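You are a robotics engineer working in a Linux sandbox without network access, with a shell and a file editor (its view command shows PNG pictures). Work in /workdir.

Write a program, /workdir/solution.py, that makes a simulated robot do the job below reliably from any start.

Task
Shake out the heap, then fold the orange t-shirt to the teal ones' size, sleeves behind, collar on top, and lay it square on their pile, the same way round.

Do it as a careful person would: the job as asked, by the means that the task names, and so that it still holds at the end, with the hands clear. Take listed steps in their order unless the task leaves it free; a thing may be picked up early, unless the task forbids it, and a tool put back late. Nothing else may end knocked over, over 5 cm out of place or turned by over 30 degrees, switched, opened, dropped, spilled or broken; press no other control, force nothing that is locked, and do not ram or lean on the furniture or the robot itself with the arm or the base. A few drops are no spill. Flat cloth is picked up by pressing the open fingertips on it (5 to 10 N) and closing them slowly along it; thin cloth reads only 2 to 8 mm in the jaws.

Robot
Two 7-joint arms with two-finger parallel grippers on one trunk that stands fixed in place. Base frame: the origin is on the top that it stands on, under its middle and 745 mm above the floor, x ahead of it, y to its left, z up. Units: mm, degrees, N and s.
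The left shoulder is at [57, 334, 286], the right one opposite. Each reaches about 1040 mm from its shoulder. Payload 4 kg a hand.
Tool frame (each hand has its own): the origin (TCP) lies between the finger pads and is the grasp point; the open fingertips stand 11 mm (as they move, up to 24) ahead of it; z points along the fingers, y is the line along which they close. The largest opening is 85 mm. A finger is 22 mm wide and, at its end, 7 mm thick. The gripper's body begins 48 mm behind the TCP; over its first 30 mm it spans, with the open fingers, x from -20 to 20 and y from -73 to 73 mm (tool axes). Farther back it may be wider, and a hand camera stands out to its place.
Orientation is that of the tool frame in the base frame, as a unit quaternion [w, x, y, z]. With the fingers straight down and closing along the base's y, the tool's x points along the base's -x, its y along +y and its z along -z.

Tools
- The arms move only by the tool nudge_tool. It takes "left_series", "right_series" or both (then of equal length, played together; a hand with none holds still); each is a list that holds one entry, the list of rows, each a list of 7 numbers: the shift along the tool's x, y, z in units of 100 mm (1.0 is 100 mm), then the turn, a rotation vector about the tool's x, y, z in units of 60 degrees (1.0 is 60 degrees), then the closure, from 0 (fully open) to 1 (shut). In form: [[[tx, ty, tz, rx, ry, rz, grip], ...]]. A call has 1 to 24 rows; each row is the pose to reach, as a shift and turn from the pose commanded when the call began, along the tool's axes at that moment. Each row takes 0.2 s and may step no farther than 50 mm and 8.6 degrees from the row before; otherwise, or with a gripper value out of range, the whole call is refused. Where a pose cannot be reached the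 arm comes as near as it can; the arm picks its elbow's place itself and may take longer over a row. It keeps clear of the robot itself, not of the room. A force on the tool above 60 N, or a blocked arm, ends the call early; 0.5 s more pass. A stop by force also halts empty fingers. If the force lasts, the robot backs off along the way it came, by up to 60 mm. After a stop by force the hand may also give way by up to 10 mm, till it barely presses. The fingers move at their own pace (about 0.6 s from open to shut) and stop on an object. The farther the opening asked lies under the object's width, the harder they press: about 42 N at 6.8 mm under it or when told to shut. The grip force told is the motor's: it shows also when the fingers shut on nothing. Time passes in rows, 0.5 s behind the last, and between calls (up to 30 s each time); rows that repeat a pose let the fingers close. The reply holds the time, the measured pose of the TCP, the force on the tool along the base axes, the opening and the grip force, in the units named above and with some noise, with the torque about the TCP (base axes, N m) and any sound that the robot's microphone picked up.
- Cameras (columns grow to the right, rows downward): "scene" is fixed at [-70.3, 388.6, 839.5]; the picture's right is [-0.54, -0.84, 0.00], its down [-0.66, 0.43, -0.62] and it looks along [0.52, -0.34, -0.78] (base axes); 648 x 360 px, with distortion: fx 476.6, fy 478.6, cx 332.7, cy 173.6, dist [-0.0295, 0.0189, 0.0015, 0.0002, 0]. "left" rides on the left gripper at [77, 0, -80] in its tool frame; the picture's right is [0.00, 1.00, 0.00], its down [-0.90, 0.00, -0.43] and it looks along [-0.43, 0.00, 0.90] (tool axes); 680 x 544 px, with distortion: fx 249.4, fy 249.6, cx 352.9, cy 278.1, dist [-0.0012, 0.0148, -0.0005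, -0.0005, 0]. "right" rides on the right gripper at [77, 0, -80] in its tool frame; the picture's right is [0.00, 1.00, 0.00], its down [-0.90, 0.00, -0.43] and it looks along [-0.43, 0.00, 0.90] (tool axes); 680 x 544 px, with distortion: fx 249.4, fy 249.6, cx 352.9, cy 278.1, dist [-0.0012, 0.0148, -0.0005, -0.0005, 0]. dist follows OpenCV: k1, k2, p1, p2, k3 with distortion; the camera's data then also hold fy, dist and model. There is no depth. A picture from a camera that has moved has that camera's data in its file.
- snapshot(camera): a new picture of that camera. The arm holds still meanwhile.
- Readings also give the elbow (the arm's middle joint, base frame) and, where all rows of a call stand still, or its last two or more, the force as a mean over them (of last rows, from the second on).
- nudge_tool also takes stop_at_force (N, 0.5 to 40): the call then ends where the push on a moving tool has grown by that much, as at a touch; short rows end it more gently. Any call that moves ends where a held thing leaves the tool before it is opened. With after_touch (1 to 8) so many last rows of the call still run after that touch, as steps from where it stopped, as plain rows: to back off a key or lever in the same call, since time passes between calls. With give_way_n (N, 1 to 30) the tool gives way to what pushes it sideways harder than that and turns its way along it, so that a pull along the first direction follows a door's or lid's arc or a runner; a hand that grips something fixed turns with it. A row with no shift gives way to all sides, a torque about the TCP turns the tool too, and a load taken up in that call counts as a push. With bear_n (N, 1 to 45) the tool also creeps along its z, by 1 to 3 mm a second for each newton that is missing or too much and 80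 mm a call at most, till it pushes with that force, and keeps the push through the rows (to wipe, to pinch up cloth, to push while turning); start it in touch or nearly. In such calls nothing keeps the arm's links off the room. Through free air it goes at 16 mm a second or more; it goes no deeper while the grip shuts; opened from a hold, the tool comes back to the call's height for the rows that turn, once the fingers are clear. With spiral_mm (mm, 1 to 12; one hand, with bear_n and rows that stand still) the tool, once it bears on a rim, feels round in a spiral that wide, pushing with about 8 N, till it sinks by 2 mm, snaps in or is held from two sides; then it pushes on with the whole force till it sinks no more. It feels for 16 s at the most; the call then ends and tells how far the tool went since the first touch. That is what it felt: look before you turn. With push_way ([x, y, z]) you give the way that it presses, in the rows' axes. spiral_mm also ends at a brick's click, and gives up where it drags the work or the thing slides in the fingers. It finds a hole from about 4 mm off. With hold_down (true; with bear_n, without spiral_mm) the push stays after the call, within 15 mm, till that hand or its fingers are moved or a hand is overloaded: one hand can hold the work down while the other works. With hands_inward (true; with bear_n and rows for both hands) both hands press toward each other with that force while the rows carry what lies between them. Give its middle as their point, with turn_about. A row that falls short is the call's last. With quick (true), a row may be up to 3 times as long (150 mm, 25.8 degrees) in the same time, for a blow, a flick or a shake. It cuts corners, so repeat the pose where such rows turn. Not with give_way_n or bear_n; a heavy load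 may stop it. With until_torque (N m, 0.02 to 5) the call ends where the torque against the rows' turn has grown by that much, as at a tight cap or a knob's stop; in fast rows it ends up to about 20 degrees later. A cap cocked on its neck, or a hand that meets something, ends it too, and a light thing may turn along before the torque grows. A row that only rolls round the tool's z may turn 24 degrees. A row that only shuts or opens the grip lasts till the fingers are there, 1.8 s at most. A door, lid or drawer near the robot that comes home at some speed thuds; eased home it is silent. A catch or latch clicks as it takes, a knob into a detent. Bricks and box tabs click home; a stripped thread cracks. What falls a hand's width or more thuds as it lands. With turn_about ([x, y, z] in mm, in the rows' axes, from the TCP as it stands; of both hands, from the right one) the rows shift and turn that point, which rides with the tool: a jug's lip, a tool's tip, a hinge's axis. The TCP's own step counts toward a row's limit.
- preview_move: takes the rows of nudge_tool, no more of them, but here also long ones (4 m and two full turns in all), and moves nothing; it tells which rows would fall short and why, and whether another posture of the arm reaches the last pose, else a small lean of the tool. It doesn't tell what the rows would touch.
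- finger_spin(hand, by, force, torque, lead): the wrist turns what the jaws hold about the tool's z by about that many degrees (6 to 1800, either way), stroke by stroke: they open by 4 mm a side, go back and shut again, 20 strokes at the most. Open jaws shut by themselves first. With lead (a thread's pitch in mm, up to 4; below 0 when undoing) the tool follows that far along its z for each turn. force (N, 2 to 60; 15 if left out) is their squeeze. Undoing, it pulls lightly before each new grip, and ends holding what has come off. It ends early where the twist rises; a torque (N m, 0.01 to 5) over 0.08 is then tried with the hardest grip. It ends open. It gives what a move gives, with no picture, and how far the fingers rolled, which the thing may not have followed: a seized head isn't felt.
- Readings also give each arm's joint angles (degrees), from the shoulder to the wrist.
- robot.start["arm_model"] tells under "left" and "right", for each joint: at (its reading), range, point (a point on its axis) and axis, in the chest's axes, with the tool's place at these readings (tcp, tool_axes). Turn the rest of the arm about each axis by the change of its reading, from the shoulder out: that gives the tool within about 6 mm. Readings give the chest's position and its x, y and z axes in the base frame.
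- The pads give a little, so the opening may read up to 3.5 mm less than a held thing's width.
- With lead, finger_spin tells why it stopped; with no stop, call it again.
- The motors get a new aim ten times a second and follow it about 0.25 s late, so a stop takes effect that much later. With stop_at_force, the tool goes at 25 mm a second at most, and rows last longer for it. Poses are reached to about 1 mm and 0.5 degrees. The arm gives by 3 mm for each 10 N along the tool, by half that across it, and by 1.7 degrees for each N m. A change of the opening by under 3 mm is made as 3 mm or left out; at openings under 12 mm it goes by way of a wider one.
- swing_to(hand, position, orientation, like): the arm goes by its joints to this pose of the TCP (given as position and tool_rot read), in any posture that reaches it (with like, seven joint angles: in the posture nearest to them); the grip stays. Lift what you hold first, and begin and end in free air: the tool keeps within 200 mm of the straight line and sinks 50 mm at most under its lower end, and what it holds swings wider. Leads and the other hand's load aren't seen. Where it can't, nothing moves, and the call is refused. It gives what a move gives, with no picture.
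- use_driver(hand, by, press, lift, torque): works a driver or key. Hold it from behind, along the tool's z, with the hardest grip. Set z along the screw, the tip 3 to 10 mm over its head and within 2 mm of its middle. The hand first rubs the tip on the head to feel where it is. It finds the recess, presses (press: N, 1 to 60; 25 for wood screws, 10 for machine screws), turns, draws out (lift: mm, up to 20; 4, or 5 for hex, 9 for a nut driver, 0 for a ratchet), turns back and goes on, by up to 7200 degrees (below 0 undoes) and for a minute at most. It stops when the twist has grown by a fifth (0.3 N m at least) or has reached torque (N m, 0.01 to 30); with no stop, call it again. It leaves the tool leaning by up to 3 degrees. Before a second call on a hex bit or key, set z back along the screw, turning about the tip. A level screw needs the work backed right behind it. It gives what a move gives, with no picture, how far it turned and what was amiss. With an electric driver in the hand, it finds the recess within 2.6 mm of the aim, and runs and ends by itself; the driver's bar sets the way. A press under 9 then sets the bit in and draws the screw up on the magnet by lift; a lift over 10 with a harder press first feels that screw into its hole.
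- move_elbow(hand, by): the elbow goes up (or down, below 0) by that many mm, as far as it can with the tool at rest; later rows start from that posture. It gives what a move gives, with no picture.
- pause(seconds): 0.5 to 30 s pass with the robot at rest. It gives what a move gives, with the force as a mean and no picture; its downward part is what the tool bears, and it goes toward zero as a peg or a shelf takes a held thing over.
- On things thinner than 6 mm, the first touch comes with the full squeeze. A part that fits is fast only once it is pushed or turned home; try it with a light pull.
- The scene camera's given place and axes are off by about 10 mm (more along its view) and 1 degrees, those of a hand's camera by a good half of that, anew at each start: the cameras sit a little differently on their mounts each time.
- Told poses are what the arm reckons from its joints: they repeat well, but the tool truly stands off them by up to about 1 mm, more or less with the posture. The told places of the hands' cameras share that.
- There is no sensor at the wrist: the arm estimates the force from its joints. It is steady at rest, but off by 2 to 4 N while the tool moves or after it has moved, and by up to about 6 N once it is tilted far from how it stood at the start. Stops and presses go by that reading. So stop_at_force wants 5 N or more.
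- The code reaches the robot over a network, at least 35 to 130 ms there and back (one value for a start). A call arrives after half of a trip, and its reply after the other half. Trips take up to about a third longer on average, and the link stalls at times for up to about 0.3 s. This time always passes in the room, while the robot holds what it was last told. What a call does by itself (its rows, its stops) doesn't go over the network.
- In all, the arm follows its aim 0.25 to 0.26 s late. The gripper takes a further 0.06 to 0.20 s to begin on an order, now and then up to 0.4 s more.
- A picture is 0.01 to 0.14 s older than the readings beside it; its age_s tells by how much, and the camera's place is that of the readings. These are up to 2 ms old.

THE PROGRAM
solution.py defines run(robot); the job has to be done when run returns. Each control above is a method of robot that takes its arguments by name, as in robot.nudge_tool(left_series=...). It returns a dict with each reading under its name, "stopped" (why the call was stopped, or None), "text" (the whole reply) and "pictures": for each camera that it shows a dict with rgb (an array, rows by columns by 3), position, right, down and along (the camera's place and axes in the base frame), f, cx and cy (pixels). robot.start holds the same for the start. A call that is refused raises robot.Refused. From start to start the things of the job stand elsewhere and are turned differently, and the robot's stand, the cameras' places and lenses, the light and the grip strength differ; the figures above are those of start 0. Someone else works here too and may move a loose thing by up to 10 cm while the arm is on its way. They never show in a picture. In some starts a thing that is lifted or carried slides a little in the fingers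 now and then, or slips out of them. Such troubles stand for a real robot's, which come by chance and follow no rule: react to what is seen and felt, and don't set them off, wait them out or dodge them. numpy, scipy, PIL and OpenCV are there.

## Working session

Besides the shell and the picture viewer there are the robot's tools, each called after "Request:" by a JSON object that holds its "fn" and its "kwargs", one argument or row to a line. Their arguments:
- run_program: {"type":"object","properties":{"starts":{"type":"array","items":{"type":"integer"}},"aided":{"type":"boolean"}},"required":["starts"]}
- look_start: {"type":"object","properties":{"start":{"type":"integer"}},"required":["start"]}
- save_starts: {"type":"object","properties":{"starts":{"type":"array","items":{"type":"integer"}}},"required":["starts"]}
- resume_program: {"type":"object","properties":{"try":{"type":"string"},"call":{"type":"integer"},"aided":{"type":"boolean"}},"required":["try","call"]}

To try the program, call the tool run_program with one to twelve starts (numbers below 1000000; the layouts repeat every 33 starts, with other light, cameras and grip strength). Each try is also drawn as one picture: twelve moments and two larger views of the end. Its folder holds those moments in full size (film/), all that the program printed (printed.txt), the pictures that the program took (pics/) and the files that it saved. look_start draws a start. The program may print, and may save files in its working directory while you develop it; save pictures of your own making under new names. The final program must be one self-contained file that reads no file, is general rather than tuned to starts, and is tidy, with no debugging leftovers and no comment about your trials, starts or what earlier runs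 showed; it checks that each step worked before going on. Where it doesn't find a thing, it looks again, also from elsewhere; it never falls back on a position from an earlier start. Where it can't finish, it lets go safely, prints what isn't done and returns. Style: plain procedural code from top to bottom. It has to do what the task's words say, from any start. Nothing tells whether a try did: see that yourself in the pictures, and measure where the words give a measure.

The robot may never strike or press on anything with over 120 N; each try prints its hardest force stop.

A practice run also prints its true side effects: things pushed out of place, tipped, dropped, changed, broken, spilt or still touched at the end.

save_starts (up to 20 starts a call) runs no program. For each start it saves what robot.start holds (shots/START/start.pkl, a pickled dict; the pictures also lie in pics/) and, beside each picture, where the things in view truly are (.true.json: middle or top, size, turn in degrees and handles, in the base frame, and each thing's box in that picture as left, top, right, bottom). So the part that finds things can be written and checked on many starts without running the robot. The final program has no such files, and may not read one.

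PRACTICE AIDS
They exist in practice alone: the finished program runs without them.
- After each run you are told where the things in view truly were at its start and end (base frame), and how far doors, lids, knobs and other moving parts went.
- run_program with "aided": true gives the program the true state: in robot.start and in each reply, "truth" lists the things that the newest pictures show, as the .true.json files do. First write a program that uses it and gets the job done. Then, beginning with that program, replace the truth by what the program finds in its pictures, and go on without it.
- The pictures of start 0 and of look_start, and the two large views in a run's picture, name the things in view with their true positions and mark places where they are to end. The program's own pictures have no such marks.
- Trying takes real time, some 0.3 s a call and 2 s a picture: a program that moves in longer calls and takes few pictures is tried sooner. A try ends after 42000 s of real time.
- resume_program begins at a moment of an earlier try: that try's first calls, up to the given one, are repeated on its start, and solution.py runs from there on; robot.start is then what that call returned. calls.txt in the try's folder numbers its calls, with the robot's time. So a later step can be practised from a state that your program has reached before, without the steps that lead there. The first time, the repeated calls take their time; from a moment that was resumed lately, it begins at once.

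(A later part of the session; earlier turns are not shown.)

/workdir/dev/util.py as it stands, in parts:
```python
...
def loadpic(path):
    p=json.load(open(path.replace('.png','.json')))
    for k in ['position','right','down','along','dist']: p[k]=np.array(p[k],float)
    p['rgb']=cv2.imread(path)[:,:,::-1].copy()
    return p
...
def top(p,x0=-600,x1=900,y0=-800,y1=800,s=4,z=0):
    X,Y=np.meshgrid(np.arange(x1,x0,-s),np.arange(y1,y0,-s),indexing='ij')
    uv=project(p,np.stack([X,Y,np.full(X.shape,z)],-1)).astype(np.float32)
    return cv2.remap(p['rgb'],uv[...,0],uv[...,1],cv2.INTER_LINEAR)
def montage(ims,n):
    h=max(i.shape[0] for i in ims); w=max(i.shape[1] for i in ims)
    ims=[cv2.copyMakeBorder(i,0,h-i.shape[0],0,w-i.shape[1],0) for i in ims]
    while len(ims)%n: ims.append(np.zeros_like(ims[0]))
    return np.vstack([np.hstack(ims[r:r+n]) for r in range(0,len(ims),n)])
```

```bash
cd /workdir/dev; cat util.py lib1.py plan.py act.py e5.py
```

```text
import cv2, json, pickle, numpy as np
def loadpic(path):
    p=json.load(open(path.replace('.png','.json')))
    for k in ['position','right','down','along','dist']: p[k]=np.array(p[k],float)
    p['rgb']=cv2.imread(path)[:,:,::-1].copy()
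    return p
def project(p,P):
    d=np.asarray(P,float)-p['position']
    z=d@p['along']; z2=np.where(z>1,z,1)
    x=d@p['right']/z2; y=d@p['down']/z2
    k1,k2,p1,p2,k3=p['dist']; r=x*x+y*y
    s=1+k1*r+k2*r*r+k3*r**3
    u=(x*s+2*p1*x*y+p2*(r+2*x*x))*p['f']+p['cx']; v=(y*s+p1*(r+2*y*y)+2*p2*x*y)*p['fy']+p['cy']
    bad=(z<=1)|(r>4)
    return np.stack([np.where(bad,-1e4,u),np.where(bad,-1e4,v)],-1)
def top(p,x0=-600,x1=900,y0=-800,y1=800,s=4,z=0):
    X,Y=np.meshgrid(np.arange(x1,x0,-s),np.arange(y1,y0,-s),indexing='ij')
    uv=project(p,np.stack([X,Y,np.full(X.shape,z)],-1)).astype(np.float32)
    return cv2.remap(p['rgb'],uv[...,0],uv[...,1],cv2.INTER_LINEAR)
def montage(ims,n):
    h=max(i.shape[0] for i in ims); w=max(i.shape[1] for i in ims)
    ims=[cv2.copyMakeBorder(i,0,h-i.shape[0],0,w-i.shape[1],0) for i in ims]
    while len(ims)%n: ims.append(np.zeros_like(ims[0]))
    return np.vstack([np.hstack(ims[r:r+n]) for r in range(0,len(ims),n)])
import time
import cv2
import numpy as np
from scipy.spatial.transform import Rotation as Rot

HANDS = ("left", "right")
SIDE = {"left": 1, "right": -1}
SHOULDER = {"left": np.array([60.0, 330.0, 286.0]), "right": np.array([60.0, -330.0, 286.0])}
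TIP = 24.4
S = {}
T0 = time.time()

def unit(a):
    return np.array([np.cos(np.radians(a)), np.sin(np.radians(a))])

def heading(v):
    return np.degrees(np.arctan2(v[1], v[0]))

def wrap(a):
    return (a + 180) % 360 - 180

def orient(q):
    """q = x, y, z of the shut fingertips, yaw, lean x, lean y, opening."""
    return Rot.from_rotvec([-q[5], q[4], 0], degrees=True) * Rot.from_euler("z", q[3], degrees=True) * Rot.from_quat([0, 1, 0, 0])

def tcp(q):
    return q[:3] - orient(q).apply([0, 0, TIP])

def wrist(q):
    return q[:3] - orient(q).apply([0, 0, TIP + 309.5])

def measured(h):
    n = S["now"]
    w, x, y, z = n[h + "_tool_rot"]
    r = Rot.from_quat([x, y, z, w])
    up = -r.apply([0, 0, 1])
    lean = unit(heading(up)) * np.degrees(np.arccos(np.clip(up[2], -1, 1)))
    flat = Rot.from_rotvec([-lean[1], lean[0], 0], degrees=True).inv() * r
    q = np.array([*(np.array(n[h + "_position"]) - up * TIP), heading(flat.apply([-1, 0, 0])), *lean, n[h + "_finger_gap"]])
    guess = heading(wrist(q) - SHOULDER[h]) + 180 - SIDE[h] * n[h + "_joint angles"][6]
    q[3] = guess + wrap(q[3] - guess)
    return q

def begin(robot):
    S["robot"] = robot
    S["now"] = robot.start
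    S["truth"] = robot.start.get("truth")
    S["aim"] = {h: measured(h) for h in HANDS}
    for h in HANDS:
        if S["aim"][h][6] < 20: S["aim"][h][6] = 0

def call(name, **kw):
    r = getattr(S["robot"], name)(**kw)
    if "left_position" in r:
        S["now"] = r
    if "truth" in r: S["truth"] = r["truth"]
    return r

def pose(h, p, yaw, lean=(0, 0), opening=0.0):
    q = np.array([*p, yaw, *lean, opening], float)
    az = heading(wrist(q) - SHOULDER[h])
    q[3] = az + (yaw - az) % 360
    return q

def alter(q, p=None, by=None, opening=None, yaw=None, lean=None):
    q = q.copy()
    if p is not None: q[:3] = p
    if by is not None: q[:3] += by
    if opening is not None: q[6] = opening
    if yaw is not None: q[3] += wrap(yaw - q[3])
    if lean is not None: q[4:6] = lean
    return q

def track(keys, step=48.0, **kw):
    """keys: list of {hand: pose, 'rows': least rows}."""
    hands = [h for h in HANDS if any(h in k for k in keys)]
    quick = step > 49
    cur = {h: S["aim"][h] for h in hands}
    path = []
    for k in keys:
        nxt = {h: k.get(h, cur[h]) for h in hands}
        n = k.get("rows", 1)
        for h in hands:
            d = nxt[h] - cur[h]
            n = max(n, np.linalg.norm(tcp(nxt[h]) - tcp(cur[h])) / k.get("step", step), (abs(d[3]) + np.linalg.norm(d[4:6])) / (20 if quick else 8.3))
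        n = int(np.ceil(n - 1e-6))
        path += [{h: cur[h] + (nxt[h] - cur[h]) * (i + 1) / n for h in hands} for i in range(n)]
        cur = nxt
    for a in range(0, len(path), 24):
        args = {}
        for h in hands:
            p0, r0 = tcp(S["aim"][h]), orient(S["aim"][h]).inv()
            args[h + "_series"] = [[[float(v) for v in (*(r0.apply(tcp(w[h]) - p0) / 100), *((r0 * orient(w[h])).as_rotvec(degrees=True) / 60), np.clip(1 - w[h][6] / 85, 0, 1))] for w in path[a:a + 24]]]
        r = call("nudge_tool", **args, **kw, **({"quick": True} if quick else {}))
        S["aim"].update(path[a:a + 24][-1])
        ex = [l for l in r["text"].split("\n") if not l.startswith(("time", "left_", "right_", "chest", "left joints", "right joints"))]
        if ex: print("   !!", ex)
        if r["stopped"] or "out of reach" in r["text"]:
            for h in hands:
                S["aim"][h] = alter(measured(h), opening=S["aim"][h][6])
            return False
    return True

def swing(h, q):
    az = heading(wrist(q) - SHOULDER[h])
    x, y, z, w = orient(q).as_quat()
    call("swing_to", hand=h, position=tcp(q).tolist(), orientation=[w, x, y, z], like=[-SIDE[h] * az, 10, 0, 95, 0, 75, SIDE[h] * (180 + az - q[3])])
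    S["aim"][h] = alter(q, opening=S["aim"][h][6])

def snap(c):
    return call("snapshot", camera=c)["pictures"][c]

def shirt():
    return [t for t in S["truth"] if t["name"].startswith("orange")][0]

def rep(tag=""):
    n = S["now"]
    print(tag, "t=%.1f real %.0f" % (n["time"], time.time() - T0), *[f'| {h[0]} {np.round(measured(h)[:4]).astype(int).tolist()} err {np.linalg.norm(measured(h)[:3]-S["aim"][h][:3]):.0f} g {n[h+"_finger_gap"]} F {np.round(n[h+"_wrist_force"]).astype(int).tolist()} ey {n[h+"_elbow"][1]:.0f}' for h in HANDS])
    try:
        s = shirt()
        print("      ", np.array(s["own_corners"]).astype(int).tolist(), "neck", np.array(s["neck"]).astype(int).tolist(), s["lies_open"], s["top_z"])
    except Exception:
        pass

def pinch(Q, rows=4):
    """Q: poses at the table with their opening."""
    keys = [{h: alter(q, by=orient(q).apply([0, 0, -14])) for h, q in Q.items()}, dict(Q), {h: alter(q, by=[0, 0, -0.3]) for h, q in Q.items()}]
    keys += [{h: alter(q, by=orient(q).apply([0.6 if k % 2 else -0.6, 0, 0]), opening=q[6] * max(0, 1 - (k + 1) / rows)) for h, q in Q.items()} for k in range(rows + 1)]
    return track(keys)

# Balls that cover a hand: place in the tool frame, share of the opening added to y, radius.
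HAND_BALLS = np.array([
    [0, 4, 8, 0.5, 13], [0, -4, 8, -0.5, 13], [0, 12, -25, 0.5, 18], [0, -12, -25, -0.5, 18],
    [0, 38, -58, 0.21, 19], [0, -38, -58, -0.21, 19], [0, 0, -95, 0, 43], [-38, 0, -95, 0, 26],
    [85, 0, -92, 0, 20], [55, 28, -150, 0, 22], [55, -28, -150, 0, 22], [0, 0, -145, 0, 43],
    [0, 0, -200, 0, 43], [0, 0, -255, 0, 48], [0, 0, -309.5, 0, 60]], np.float32)
RADII = np.r_[HAND_BALLS[:, 4], 46, 46, 48, 66, 52, 52, 52, 52].astype(np.float32)
# Balls that cover the arms' feet and the mast.
POSTS = np.array(
    [[60, s * 330, z, r] for s in (1, -1) for z, r in ((15, 50), (60, 50), (105, 50), (150, 52), (205, 58), (286, 68))]
    + [[0, 0, 30, 52], [45, 0, 115, 32], [0, 0, 110, 36]] + [[35 - 0.21 * z, 0, z, 26] for z in range(160, 800, 55)], np.float32)


def tool_axes(q):
    return Rot.from_rotvec(np.stack([-q[..., 5], q[..., 4], 0 * q[..., 4]], -1).reshape(-1, 3), degrees=True).as_matrix().reshape(q.shape[:-1] + (3, 3))


def box_distance(p, centre, way, half):
    """Signed distance of points in the plane to a rectangle; half is along and across its way."""
    d = p[..., :2] - centre
    a, b = np.abs(d @ unit(way)) - half[0], np.abs(d @ unit(way + 90)) - half[1]
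    return np.hypot(np.maximum(a, 0), np.maximum(b, 0)) + np.minimum(np.maximum(a, b), 0)


def over(x):
    return np.maximum(x, 0) ** 2


def distances(a, b):
    return np.sqrt(np.maximum((a * a).sum(-1)[..., None] + (b * b).sum(-1)[..., None, :] - 2 * a @ np.swapaxes(b, -1, -2), 0))


def arm_strain(h, q, margin):
    """The balls of an arm with its elbow up, and how badly it nears its limits and the fixed things."""
    lean = tool_axes(q)
    c, s = np.cos(np.radians(q[..., 3:4])), np.sin(np.radians(q[..., 3:4]))
    x, y, z = -c * lean[..., 0] - s * lean[..., 1], c * lean[..., 1] - s * lean[..., 0], -lean[..., 2]
    hand = (q[..., :3] - TIP * z)[..., None, :] + HAND_BALLS[:, :4] @ np.stack([x, y, z, y * q[..., 6:7]], -2)
    reach = hand[..., -1, :] - SHOULDER[h]
    far, out = np.linalg.norm(reach, axis=-1), np.hypot(reach[..., 0], reach[..., 1])
    rise = np.arctan2(reach[..., 2], out) + np.arccos(np.clip((421 ** 2 + far ** 2 - 314 ** 2) / (2 * 421 * far), -1, 1))
    upper = 421 * np.stack([np.cos(rise) * reach[..., 0] / out, np.cos(rise) * reach[..., 1] / out, np.sin(rise)], -1)
    fore = (reach - upper) / 314
    links = [upper + fore * t for t in (235, 160, 85)] + [upper * t for t in (1, 0.8, 0.6, 0.4, 0.2)]
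    balls = np.concatenate([hand, SHOULDER[h] + np.stack(links, -2)], -2).astype(np.float32)
    bend = np.degrees(np.arccos(np.clip((fore * z).sum(-1), -1, 1)))
    roll = q[..., 3] - np.degrees(np.arctan2(reach[..., 1], reach[..., 0]))
    roll = roll + wrap(np.degrees(np.arctan2(-(fore * y).sum(-1), -(fore * x).sum(-1))) - roll)
    cost = over(250 + margin - far) + over(far - 710) + over(170 - out) + 16 * over(bend - 112 + margin / 4) + 4 * over(np.abs(roll - 180) - 160 + margin / 2)
    n = len(HAND_BALLS)
    cost += over(RADII[:n, None] + POSTS[:, 3] + margin - distances(balls[..., :n, :], POSTS[:, :3])).max(-1).sum(-1)
    if "table" in S:
        way, front, left, right = S["table"]
        cost += over(right - 20 + RADII - balls[..., :2] @ unit(way + 90)).sum(-1) + over(balls[..., :2] @ unit(way) + RADII - front - 220).sum(-1)
        pile = box_distance(balls[..., 2:9, :], *S["pile"][:2], (115, 95))
        cost += over(RADII[2:9] - np.maximum(pile, balls[..., 2:9, 2] - 45)).sum(-1) + over(RADII[2:9] + 5 - balls[..., 2:9, 2]).sum(-1)
    return balls, cost


def crowding(a, b, margin):
    return over(RADII[:, None] + RADII + margin - distances(a, b)).max(-1).sum(-1)


def relax(wish, weight, margin, steps):
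    """Bend wished paths (choice, frame, hand, pose) clear of trouble; an endless weight pins a value."""
    free = np.isfinite(weight)
    weight = np.where(free, weight, 0)
    probes = np.vstack([np.zeros(7), np.eye(7)[:6] * 0.5])[:, None, None, :]
    smooth = np.array([0.002, 0.002, 0.002, 0.01, 0.02, 0.02, 0])
    q, size, last = wish.copy(), free * np.array([8, 8, 8, 4, 3, 3, 0.0]), 0
    for i in range(steps + 1):
        (a, cost_a), (b, cost_b) = (arm_strain(h, q[:, :, k] + probes, margin) for k, h in enumerate(HANDS))
        cost = np.stack([cost_a + cost_b[0] + crowding(a, b[0], margin), cost_a[0] + cost_b + crowding(a[0], b, margin)], -1)
        off = q - wish
        if i == steps or (i == 0 and cost.max() < 1):
            return q, cost[0, :, 1:, 0].max(1), (weight * off ** 2).sum((1, 2, 3))
        slope = 2 * weight * off
        slope[..., :6] += np.moveaxis(cost[1:] - cost[0], 0, -1) * 2
        kink = 2 * smooth * np.diff(off, axis=1)
        slope[:, 1:] += kink
        slope[:, :-1] -= kink
        sign = np.sign(slope) * (np.abs(slope) > 0.02)
        size = size * np.where(sign * last < 0, 0.5, np.where(sign * last > 0, 1.15, 1))
        q, last = q - sign * size, sign * (sign * last >= 0)


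def plan(paths, margin=14.0, flips=(0, 180)):
    """Ways for the hands to follow two wished paths of poses, best first: (strain, lead-in, poses, hands of the paths)."""
    now = np.array([S["aim"][h] for h in HANDS])
    paths = np.array(paths, float)
    wishes, orders = [], []
    for order in ((0, 1), (1, 0)):
        if (paths[order[0], :, 1] - paths[order[1], :, 1]).mean() < -110:
            continue
        for turn in [(a, b) for a in flips for b in flips]:
            w = np.stack([paths[i] for i in order], 1)
            for k, h in enumerate(HANDS):
                roll = np.mean([q[3] + turn[k] - heading(wrist(q) - SHOULDER[h]) for q in w[:, k]])
                w[:, k, 3] += turn[k] + roll % 360 - roll
            wishes.append(np.concatenate([np.linspace(now, w[0], 5)[:-1], w]))
            orders.append(order)
    wish = np.array(wishes)
    weight = np.full(wish.shape, np.inf)
    weight[:, 1:, :, 4:6] = 0.02
    weight[:, 1:4, :, :4] = 0.002, 0.002, np.inf, 0.005
    q, strain, effort = relax(wish, weight, margin, 24)
    turning = np.abs(wish[:, 4, :, 3] - now[:, 3]).max(1)
    return [(strain[i], q[i, 1:4], q[i, 4:], orders[i]) for i in np.argsort(5 * strain + effort + 0.15 * turning)]


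def find_room(points, weights, grips):
    """Where and which way a shape (along, across) lies best on the free table."""
    way, front, left, right = S["table"]
    best = (np.inf,)
    spots = np.stack(np.meshgrid(np.arange(40, 520, 12.0), np.arange(-300, 300, 12.0)), -1).reshape(-1, 1, 2)
    for a in np.arange(-80, 41, 5.0):
        axes = np.array([unit(a), unit(a + 90)])
        p, g = spots + points @ axes, spots + grips @ axes
        cost = 0.6 * over(p @ unit(way) - front + 15) + over(right + 60 - p @ unit(way + 90))
        pile = box_distance(p, *S["pile"][:2], (115, 95))
        cost += 0.1 * over(np.minimum(60 - pile, 70)) + 0.7 * over(np.minimum(25 - pile, 70))
        hand = 0.02 * over(right + 130 - g @ unit(way + 90))
        for post in ((0, 0), (60, 330), (60, -330)):
            cost += 2 * over(70 - np.linalg.norm(p - post, axis=-1))
        for post, near, easy in (((25, 0), 100, 150), ((60, 330), 115, 250), ((60, -330), 115, 250)):
            d = np.linalg.norm(g - post, axis=-1)
            hand += 2 * over(near - d) + 0.02 * over(easy - d)
        total = cost @ weights + hand.sum(1) + 0.05 * (a - way) ** 2 + 0.001 * ((spots[:, 0] - (350, 0)) ** 2).sum(1)
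        best = min(best, (total.min(), a, *spots[total.argmin(), 0]))
    return np.array(best[2:]), best[1], best[0]


def flat_room():
    body = [(a, b) for a in np.linspace(-207, 150, 8) for b in (-158, 158)] + [(a, b) for a in (-207, 185) for b in np.linspace(-105, 105, 5)] + [(a, b) for a in (-130, -50, 30, 110) for b in (-80, 0, 80)]
    sleeves = [(a, s * b) for s in (1, -1) for a, b in ((20, 190), (85, 215))]
    return find_room(np.array(body + sleeves), np.r_[np.ones(len(body)), np.full(4, 0.2)], np.array([(-192, 145), (-192, -145), (-50, -145), (-50, 145), (110, 150), (110, -150)]))

def rows_for(h, poses):
    p0, r0 = tcp(S["aim"][h]), orient(S["aim"][h]).inv()
    return [[[float(v) for v in (*(r0.apply(tcp(q) - p0) / 100), *((r0 * orient(q)).as_rotvec(degrees=True) / 60), np.clip(1 - q[6] / 85, 0, 1))] for q in poses]]

def key(pair, **more):
    return dict(zip(HANDS, pair)) | more

def choose(paths, tag="", **kw):
    t = time.process_time()
    ways = plan(paths, **kw)
    for i, (strain, lead, poses, order) in enumerate(ways[:3]):
        seq = np.concatenate([lead, poses])[:24]
        try:
            text = call("preview_move", **{h + "_series": rows_for(h, seq[:, k]) for k, h in enumerate(HANDS)})["text"]
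        except S["robot"].Refused as e:
            text = str(e)
        if "short" not in text:
            if strain > 30 or i: print("  plan", tag, i, "strain %.0f" % strain, "lean %.0f" % np.linalg.norm(poses[..., 4:6], axis=-1).max())
            return lead, poses, order
        print("  preview", tag, i, "strain %.0f" % strain, text[:170])
    return ways[0][1:]

def frame(origin, way):
    axes = np.array([unit(way), unit(way + 90)])
    return lambda a, b, z, yaw=0, opening=0, lean=(0, 0): np.array([*(origin + np.array([a, b]) @ axes), z, way + yaw, *(np.array(lean) @ axes), opening], float)

def back(q, by):
    return alter(q, by=orient(q).apply([0, 0, -by]))

def pinch(pair):
    keys = [key([back(q, 14) for q in pair]), key(pair), key([back(q, -0.3) for q in pair])]
    n = int(np.ceil(max(q[6] for q in pair) / 16))
    keys += [key([alter(q, by=orient(q).apply([0.8 if k % 2 else -0.8, 0, 0]), opening=q[6] * max(0, 1 - (k + 1) / n)) for q in pair]) for k in range(n + 1)]
    return track(keys)

def handle(tag, paths, slow=48, away=None, opening=30):
    """Pinch at the first poses, carry through the others, let go, and draw off."""
    away = away if away is not None else [(0, 0, 0)] * 2
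    full = [[alter(p[0], by=[0, 0, 90]), *p, alter(p[-1], by=np.array(a) + [0, 0, 12], opening=opening), alter(p[-1], by=np.array(a) + [0, 0, 100], opening=opening)] for p, a in zip(paths, away)]
    lead, poses, order = choose(full, tag)
    ok = track([key(p) for p in (*lead, poses[0])], step=110)
    ok = pinch(poses[1])
    g = [S["now"][h + "_finger_gap"] for h in HANDS], [S["now"][h + "_wrist_force"][2] for h in HANDS]
    ok = track([key(p) for p in poses[2:-2]], step=slow)
    g += [S["now"][h + "_finger_gap"] for h in HANDS],
    snap("scene")
    track([key([alter(q, by=[0, 0, 3], opening=opening) for q in poses[-3]]), key([alter(q, by=[0, 0, 7], opening=opening) for q in poses[-3]], rows=2), key(poses[-2]), key(poses[-1])])
    print(tag, "t=%.0f real %.0f" % (S["now"]["time"], time.time() - T0), *g, shirt()["lies_open"], shirt()["top_z"])

def look(centre, way, height=330):
    f = frame(centre, way)
    lead, poses, _ = choose([[f(0, 130, height, -90, 45)], [f(0, -130, height, 90, 45)]], "look")
    track([key(p) for p in (*lead, poses[0])], step=110)
    return [snap(h) for h in HANDS]
def run(robot):
    begin(robot)
    s=shirt(); c=np.array(s["centre"][:2])
    i,o=min(LAYOUTS.items(),key=lambda kv:np.linalg.norm(c-kv[1]["heap"]))
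    V=VARS[int(i)]; print(i,V)
    S['table']=(o['a'],o['front']-45,o['left'],o['left']-1090); S['pile']=(np.array(o['tray'])+[-2,-5],o['yaw']-89)
    for k,h in enumerate(HANDS):
        if abs(S["now"][h+"_joint angles"][2])>25: call("move_elbow",hand=h,by=150)
    mid,way,_=flat_room(); F=frame(mid,way); two=(1,-1)
    e=np.array(s["own_corners"][2:])[:,:2]; a=heading(e[0]-e[1])-90
    paths=[]
    for p,sd in zip(e,two):
        f=frame(p,way+wrap(a-way))
        paths.append([f(10,-8*sd,2,90,45,(0,15*sd)),f(10,32*sd,120,90),F(50,230*sd-25,330,90),F(-110,230*sd-25,280,90),F(-60,228*sd-25,230,90),F(60,222*sd-25,110,90),F(140,200*sd-25,60,90)])
    handle("sleeves",paths,away=[(*(unit(way+90)*25*sd),0) for sd in two])
    look(mid,way)
    s=shirt(); e=np.array(s["own_corners"][:2])[:,:2]; e=e[np.argsort(-e@unit(way+90))]; a=heading(e[0]-e[1])-90
    paths=[]
    for p,sd in zip(e,two):
        f=frame(p,way+wrap(a-way)); w=141*sd
        path=[f(15,-15*sd,-1,90,45),f(25,-15*sd,60,90),F(60,w,400,90),F(245,w,415,90),F(195,w,380,90)]
        if V["side"]=="tube": path+=[F(110,110*sd,300,90-45*sd),F(0,55*sd,190,90-110*sd),F(-110,48*sd,80,90-150*sd),F(-195,44*sd,22,90-170*sd)]
        else: path+=[F(-10,w,180,90),F(-160,w,35,90),F(-200,w-3*sd,15,90)]
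        paths.append(path)
    handle("hem",paths,away=[(*(unit(way+90)*15*sd*(V["side"]!="tube")-unit(way)*20),0) for sd in two])
    look(mid,way)
    s=shirt(); e=np.array(s["own_corners"])[:,:2]; hem=e[:2].mean(0); n=np.array(s["neck"][:2]); way=heading(n-hem); F=frame(hem,way)
    loc=(e-hem)@np.array([unit(way),unit(way+90)]).T
    print("flat",np.round(loc).tolist(),np.linalg.norm(n-hem).round())
    half=V["W"]/2
    for sd in (two if V["side"]!="tube" else ()):
        hc=max(loc[:2],key=lambda p:p[1]*sd); sl=max(loc[2:],key=lambda p:p[1]*sd)
        pts=[(hc[0]+V["h"],abs(hc[1])-12),(sl[0]-12,abs(sl[1])-18) if V["side"]=="end" else (315,150)]
        paths=[]
        for al,b in pts:
            r=b-half-4
            paths.append([F(al,b*sd,-1,0,45)]+[F(al,(half+4+r*np.cos(t))*sd,max(0.85*r*np.sin(t),22),0) for t in np.radians([35,75,120,180])])
        handle("side",paths,slow=30,away=[(*(-unit(way+90)*sd*20),0)]*2,opening=25)
        look(hem+unit(way)*207,way)
    P=frame(*S["pile"]); w=half-18; L=225; edge=398
    if V["fin"] in "YW":
        end=2*(415-L+6)-15 if V["fin"]=="W" else 2*(415-215+6)-15
        r=(end-15)/2
        handle("half",[[F(15,w*sd,0,90,45)]+[F(15+r-r*np.cos(t),w*sd,max(.85*r*np.sin(t),35),90) for t in np.radians([30,65,100,140,180])] for sd in two],away=[(*(unit(way)*20),0)]*2)
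        look(hem+unit(way)*300,way)
    if V["fin"]=="X":
        g=edge-15; fold=415-L-6; r=g-fold
        handle("half",[[F(g,w*sd,0,90,45)]+[F(fold+r*np.cos(t),w*sd,max(.85*r*np.sin(t),25),90) for t in np.radians([30,65,100,140,180])] for sd in two],away=[(*(-unit(way)*20),0)]*2)
        look(hem+unit(way)*100,way)
        top=415-2*L-12; d=V.get("d",85); b=half-14; dw=wrap(S["pile"][1]-way)-(S["pile"][1]-way)
        handle("carry",[[F(top+d,b*sd,0,0,70),F(top+d,b*sd,190,0),P(-112+d+50,b*sd,190,dw),P(-112+d+20,b*sd,90,dw),P(-112+d,b*sd,56,dw)] for sd in two],away=[(*(unit(S["pile"][1]+90)*sd*20),0) for sd in two],opening=45)
    dw=90+wrap(S["pile"][1]-way)-(S["pile"][1]-way); off=[(*(-unit(S["pile"][1])*25),0)]*2
    if V["fin"]=="Y":
        handle("flip",[[F(edge-28,w*sd,0,90,75),F(edge-60,w*sd,120,90),F(edge-170,w*sd,270,90),P(140,w*sd,270,dw),P(95,w*sd,215,dw),P(-60,w*sd,85,dw),P(-85,w*sd,65,dw)] for sd in two],away=off,opening=40)
    if V["fin"]=="W":
        g=415-L+15
        handle("flip",[[F(g,w*sd,0,90,60),F(g+30,w*sd,120,90),F(g+140,w*sd,280,90),P(-135,w*sd,280,dw),P(-90,w*sd,225,dw),P(70,w*sd,85,dw),P(100,w*sd,60,dw)] for sd in two],away=[-np.array(a) for a in off],opening=40)
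    if V["fin"]=="Z":
        g=edge-15
        handle("drape",[[F(g,w*sd,0,90,45),F(g-20,w*sd,120,90),F(g-200,w*sd,445,90),P(-95,w*sd,445,dw),P(-45,w*sd,405,dw),P(120,w*sd,250,dw),P(120,w*sd,232,dw),P(20,w*sd,200,dw),P(-55,w*sd,135,dw),P(-90,w*sd,68,dw)] for sd in two],away=off)
    look(*S["pile"],height=230)
    s=shirt(); print("END",np.round((np.array(s["corners"]+s["own_corners"]+[s["neck"]])[:,:2]-S["pile"][0])@np.array([unit(S["pile"][1]),unit(S["pile"][1]+90)]).T).astype(int).tolist())
VARS={1:dict(side="end",W=180,h=25,fin="X"),6:dict(side="end",W=180,h=25,fin="Y"),8:dict(side="end",W=180,h=60,fin="Z"),13:dict(side="end",W=180,h=60,fin="W"),
14:dict(side="root",W=170,h=25,fin="X",d=115),16:dict(side="root",W=170,h=60,fin="Y"),19:dict(side="root",W=170,h=25,fin="Z"),21:dict(side="root",W=190,h=40,fin="W"),
24:dict(side="tube",W=185,h=25,fin="W"),29:dict(side="end",W=170,h=40,fin="Z"),28:dict(side="root",W=190,h=40,fin="X"),30:dict(side="end",W=190,h=40,fin="Y")}
```

```bash
cd /workdir; ls runs/009_start19 runs/009_start19/pics; cat runs/009_start19/printed.txt | cut -c1-250
cat > dev/v1.py <<'E'
import sys,glob; sys.path.insert(0,'/workdir/dev')
from util import *
rows=[]
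for d in sys.argv[1:]:
    L=sorted(glob.glob(f'/workdir/runs/{d}/pics/*_left.png'))[0:]; R=sorted(glob.glob(f'/workdir/runs/{d}/pics/*_right.png'))
    ims=[]
    for l in L:
        if '/000_' in l: continue
        p=loadpic(l); im=top(p,20,660,-320,320,2,5)
        cv2.putText(im,d[4:]+' '+l.split('/')[-1][:3],(3,14),0,0.5,(255,255,255),1)
        ims.append(im)
    ims+= [np.zeros_like(ims[0])]*(6-len(ims))
    rows+=ims[:6]
cv2.imwrite('/workdir/pics/v.png',montage(rows,6)[:,:,::-1])
E
python3 dev/v1.py 009_start19 009_start28 009_start29 009_start21
```

```text
runs/009_start19:
calls.txt
film
film.png
pics
printed.txt
solution.py

runs/009_start19/pics:
000_left.json
000_left.png
000_right.json
000_right.png
000_scene.json
000_scene.png
009_scene.json
009_scene.png
013_left.json
013_left.png
014_right.json
014_right.png
023_scene.json
023_scene.png
027_left.json
027_left.png
028_right.json
028_right.png
035_scene.json
035_scene.png
039_left.json
039_left.png
040_right.json
040_right.png
047_scene.json
047_scene.png
051_left.json
051_left.png
052_right.json
052_right.png
061_scene.json
061_scene.png
066_left.json
066_left.png
067_right.json
067_right.png
19 {'side': 'root', 'W': 170, 'h': 25, 'fin': 'Z'}
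sleeves t=17 real 1117 [4.4, 4.0] [7.6, 4.2] [4.4, 4.0] 0.6 38.0
hem t=37 real 2036 [4.8, 4.4] [7.2, 9.6] [4.0, 4.0] 0.89 28.0
flat [[-15.0, -152.0], [15.0, 152.0], [296.0, 168.0], [289.0, -148.0]] 398.0
side t=51 real 2452 [3.6, 4.0] [9.2, 6.7] [3.6, 3.6] 0.64 40.0
side t=65 real 2786 [2.0, 7.2] [6.3, 8.5] [2.0, 3.6] 0.43 39.0
drape t=87 real 3394 [3.2, 7.6] [4.6, 7.7] [2.8, 3.2] 0.23 107.0
END [[-124, 75], [-138, -61], [54, -90], [68, 47], [-136, -8], [-144, 27], [26, 81], [4, -61], [-79, -16]]
```

View /workdir/pics/v.png

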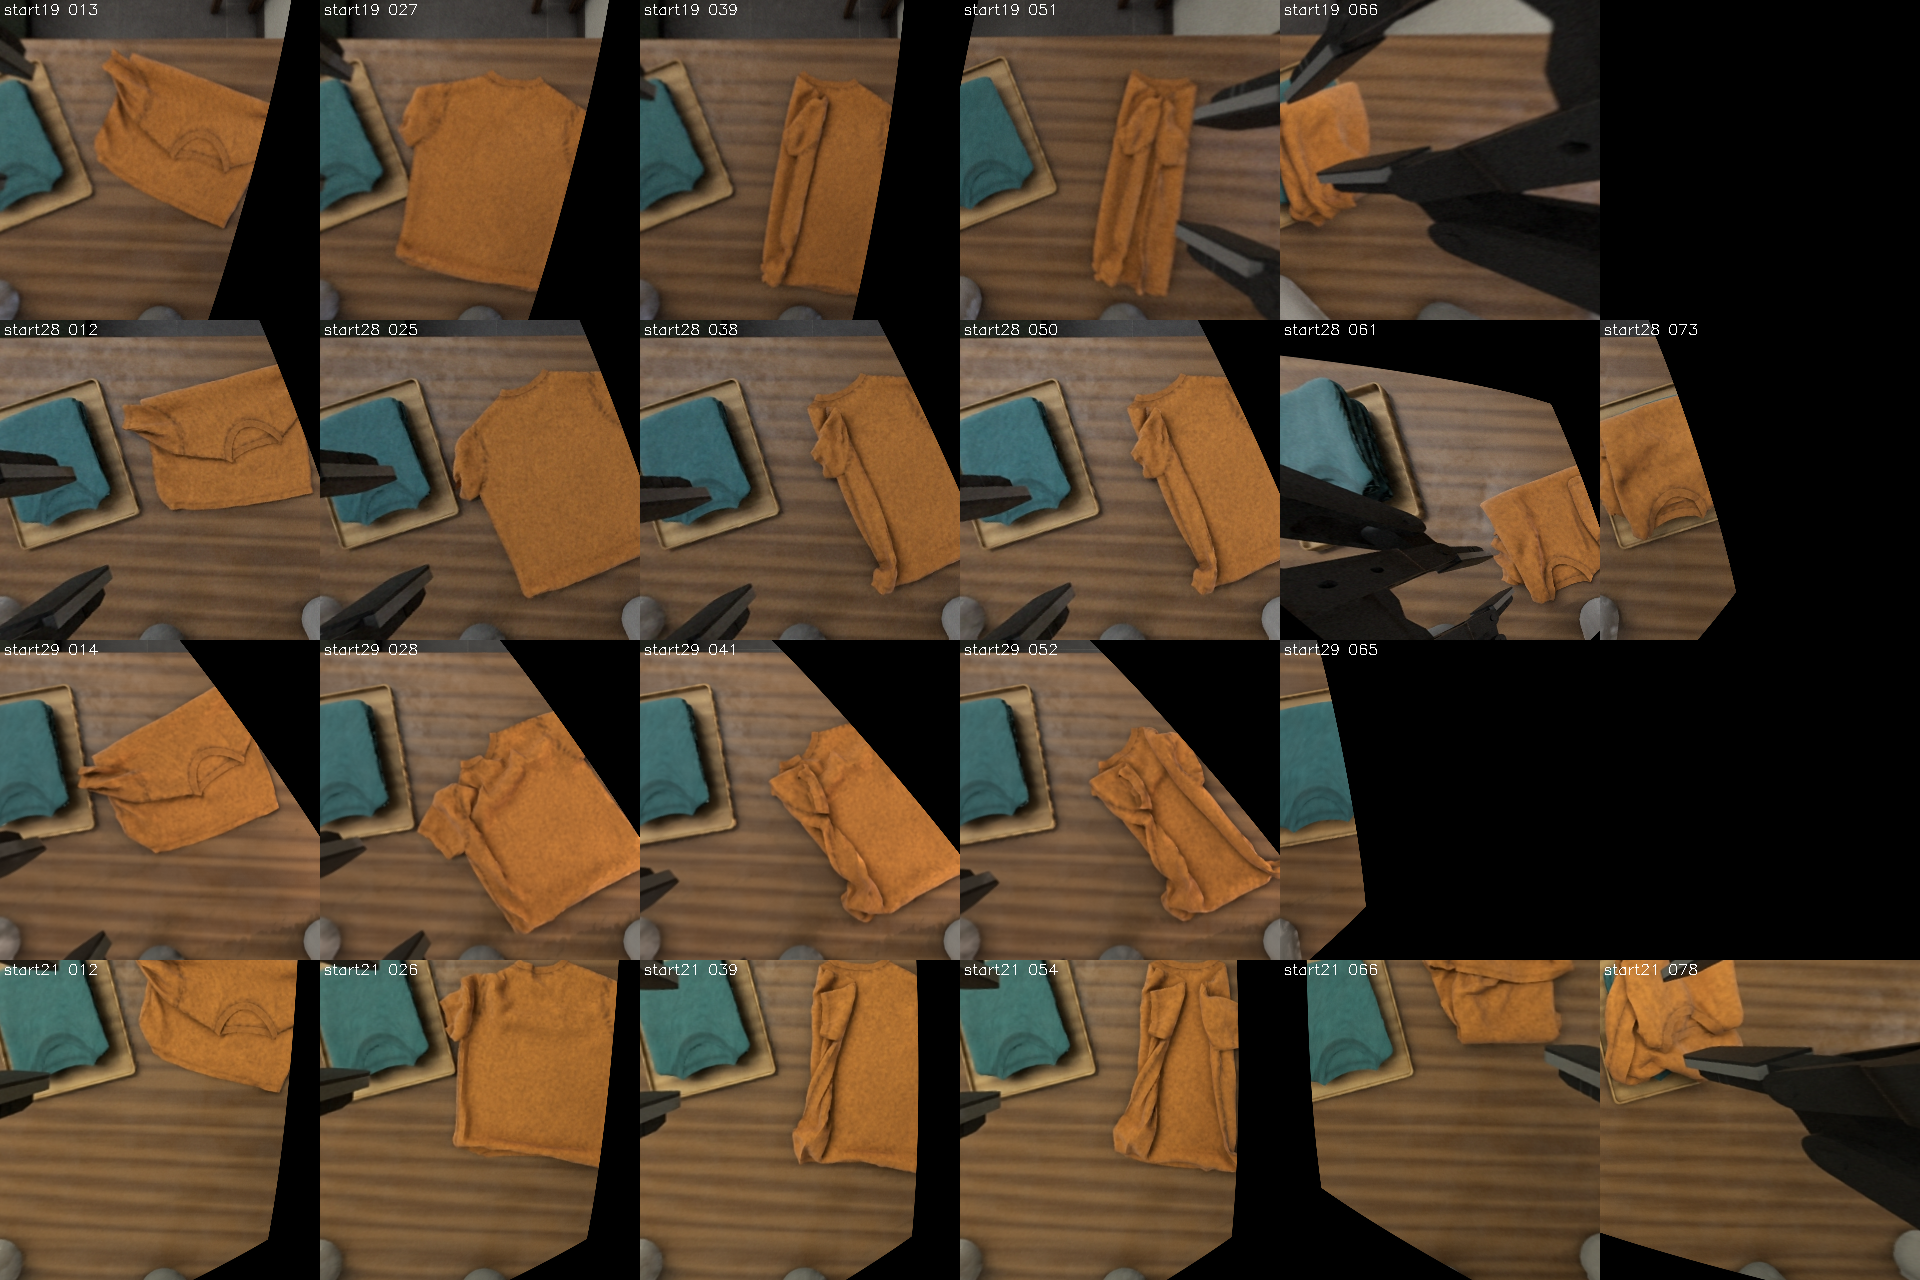

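```bash
cd /workdir; cat > dev/v1.py <<'E'
import sys,glob; sys.path.insert(0,'/workdir/dev')
from util import *
def merged(ps,x0,x1,y0,y1,s,z):
    X,Y=np.meshgrid(np.arange(x1,x0,-s),np.arange(y1,y0,-s),indexing='ij')
    best=np.full(X.shape,1e9); out=np.zeros(X.shape+(3,),np.uint8)
    for p in ps:
        im=top(p,x0,x1,y0,y1,s,z); f=im.astype(int)
        bad=((f.max(2)-f.min(2))<14).astype(np.uint8); bad=cv2.dilate(cv2.morphologyEx(bad,cv2.MORPH_OPEN,np.ones((5,5))),np.ones((7,7)))
        c=np.hypot(X-p['position'][0],Y-p['position'][1])+bad*2000.+(f.sum(2)==0)*5000.
        m=c<best; out[m]=im[m]; best[m]=c[m]
    return out
if __name__=="__main__":
  rows=[]
  for d in sys.argv[1:]:
    L=sorted(glob.glob(f'/workdir/runs/{d}/pics/*_left.png'))[1:]; R=sorted(glob.glob(f'/workdir/runs/{d}/pics/*_right.png'))[1:]
    ims=[]
    for l,r in zip(L,R):
        im=merged([loadpic(l),loadpic(r)],50,690,-320,320,2,5)
        cv2.putText(im,d[4:]+' '+l.split('/')[-1][:3],(3,14),0,0.5,(255,255,255),1)
        ims.append(im)
    ims+= [np.zeros_like(ims[0])]*(6-len(ims))
    rows+=ims[:6]
  cv2.imwrite('/workdir/pics/v.png',montage(rows,6)[:,:,::-1])
E
python3 dev/v1.py 009_start19 009_start28 009_start29 009_start21; cp pics/v.png pics/va.png;python3 dev/v1.py 009_start1 009_start6 009_start8 009_start13; cp pics/v.png pics/vb.png;python3 dev/v1.py 009_start14 009_start16 009_start24 009_start30; cp pics/v.png pics/vc.png
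```

```text
(no output)
```

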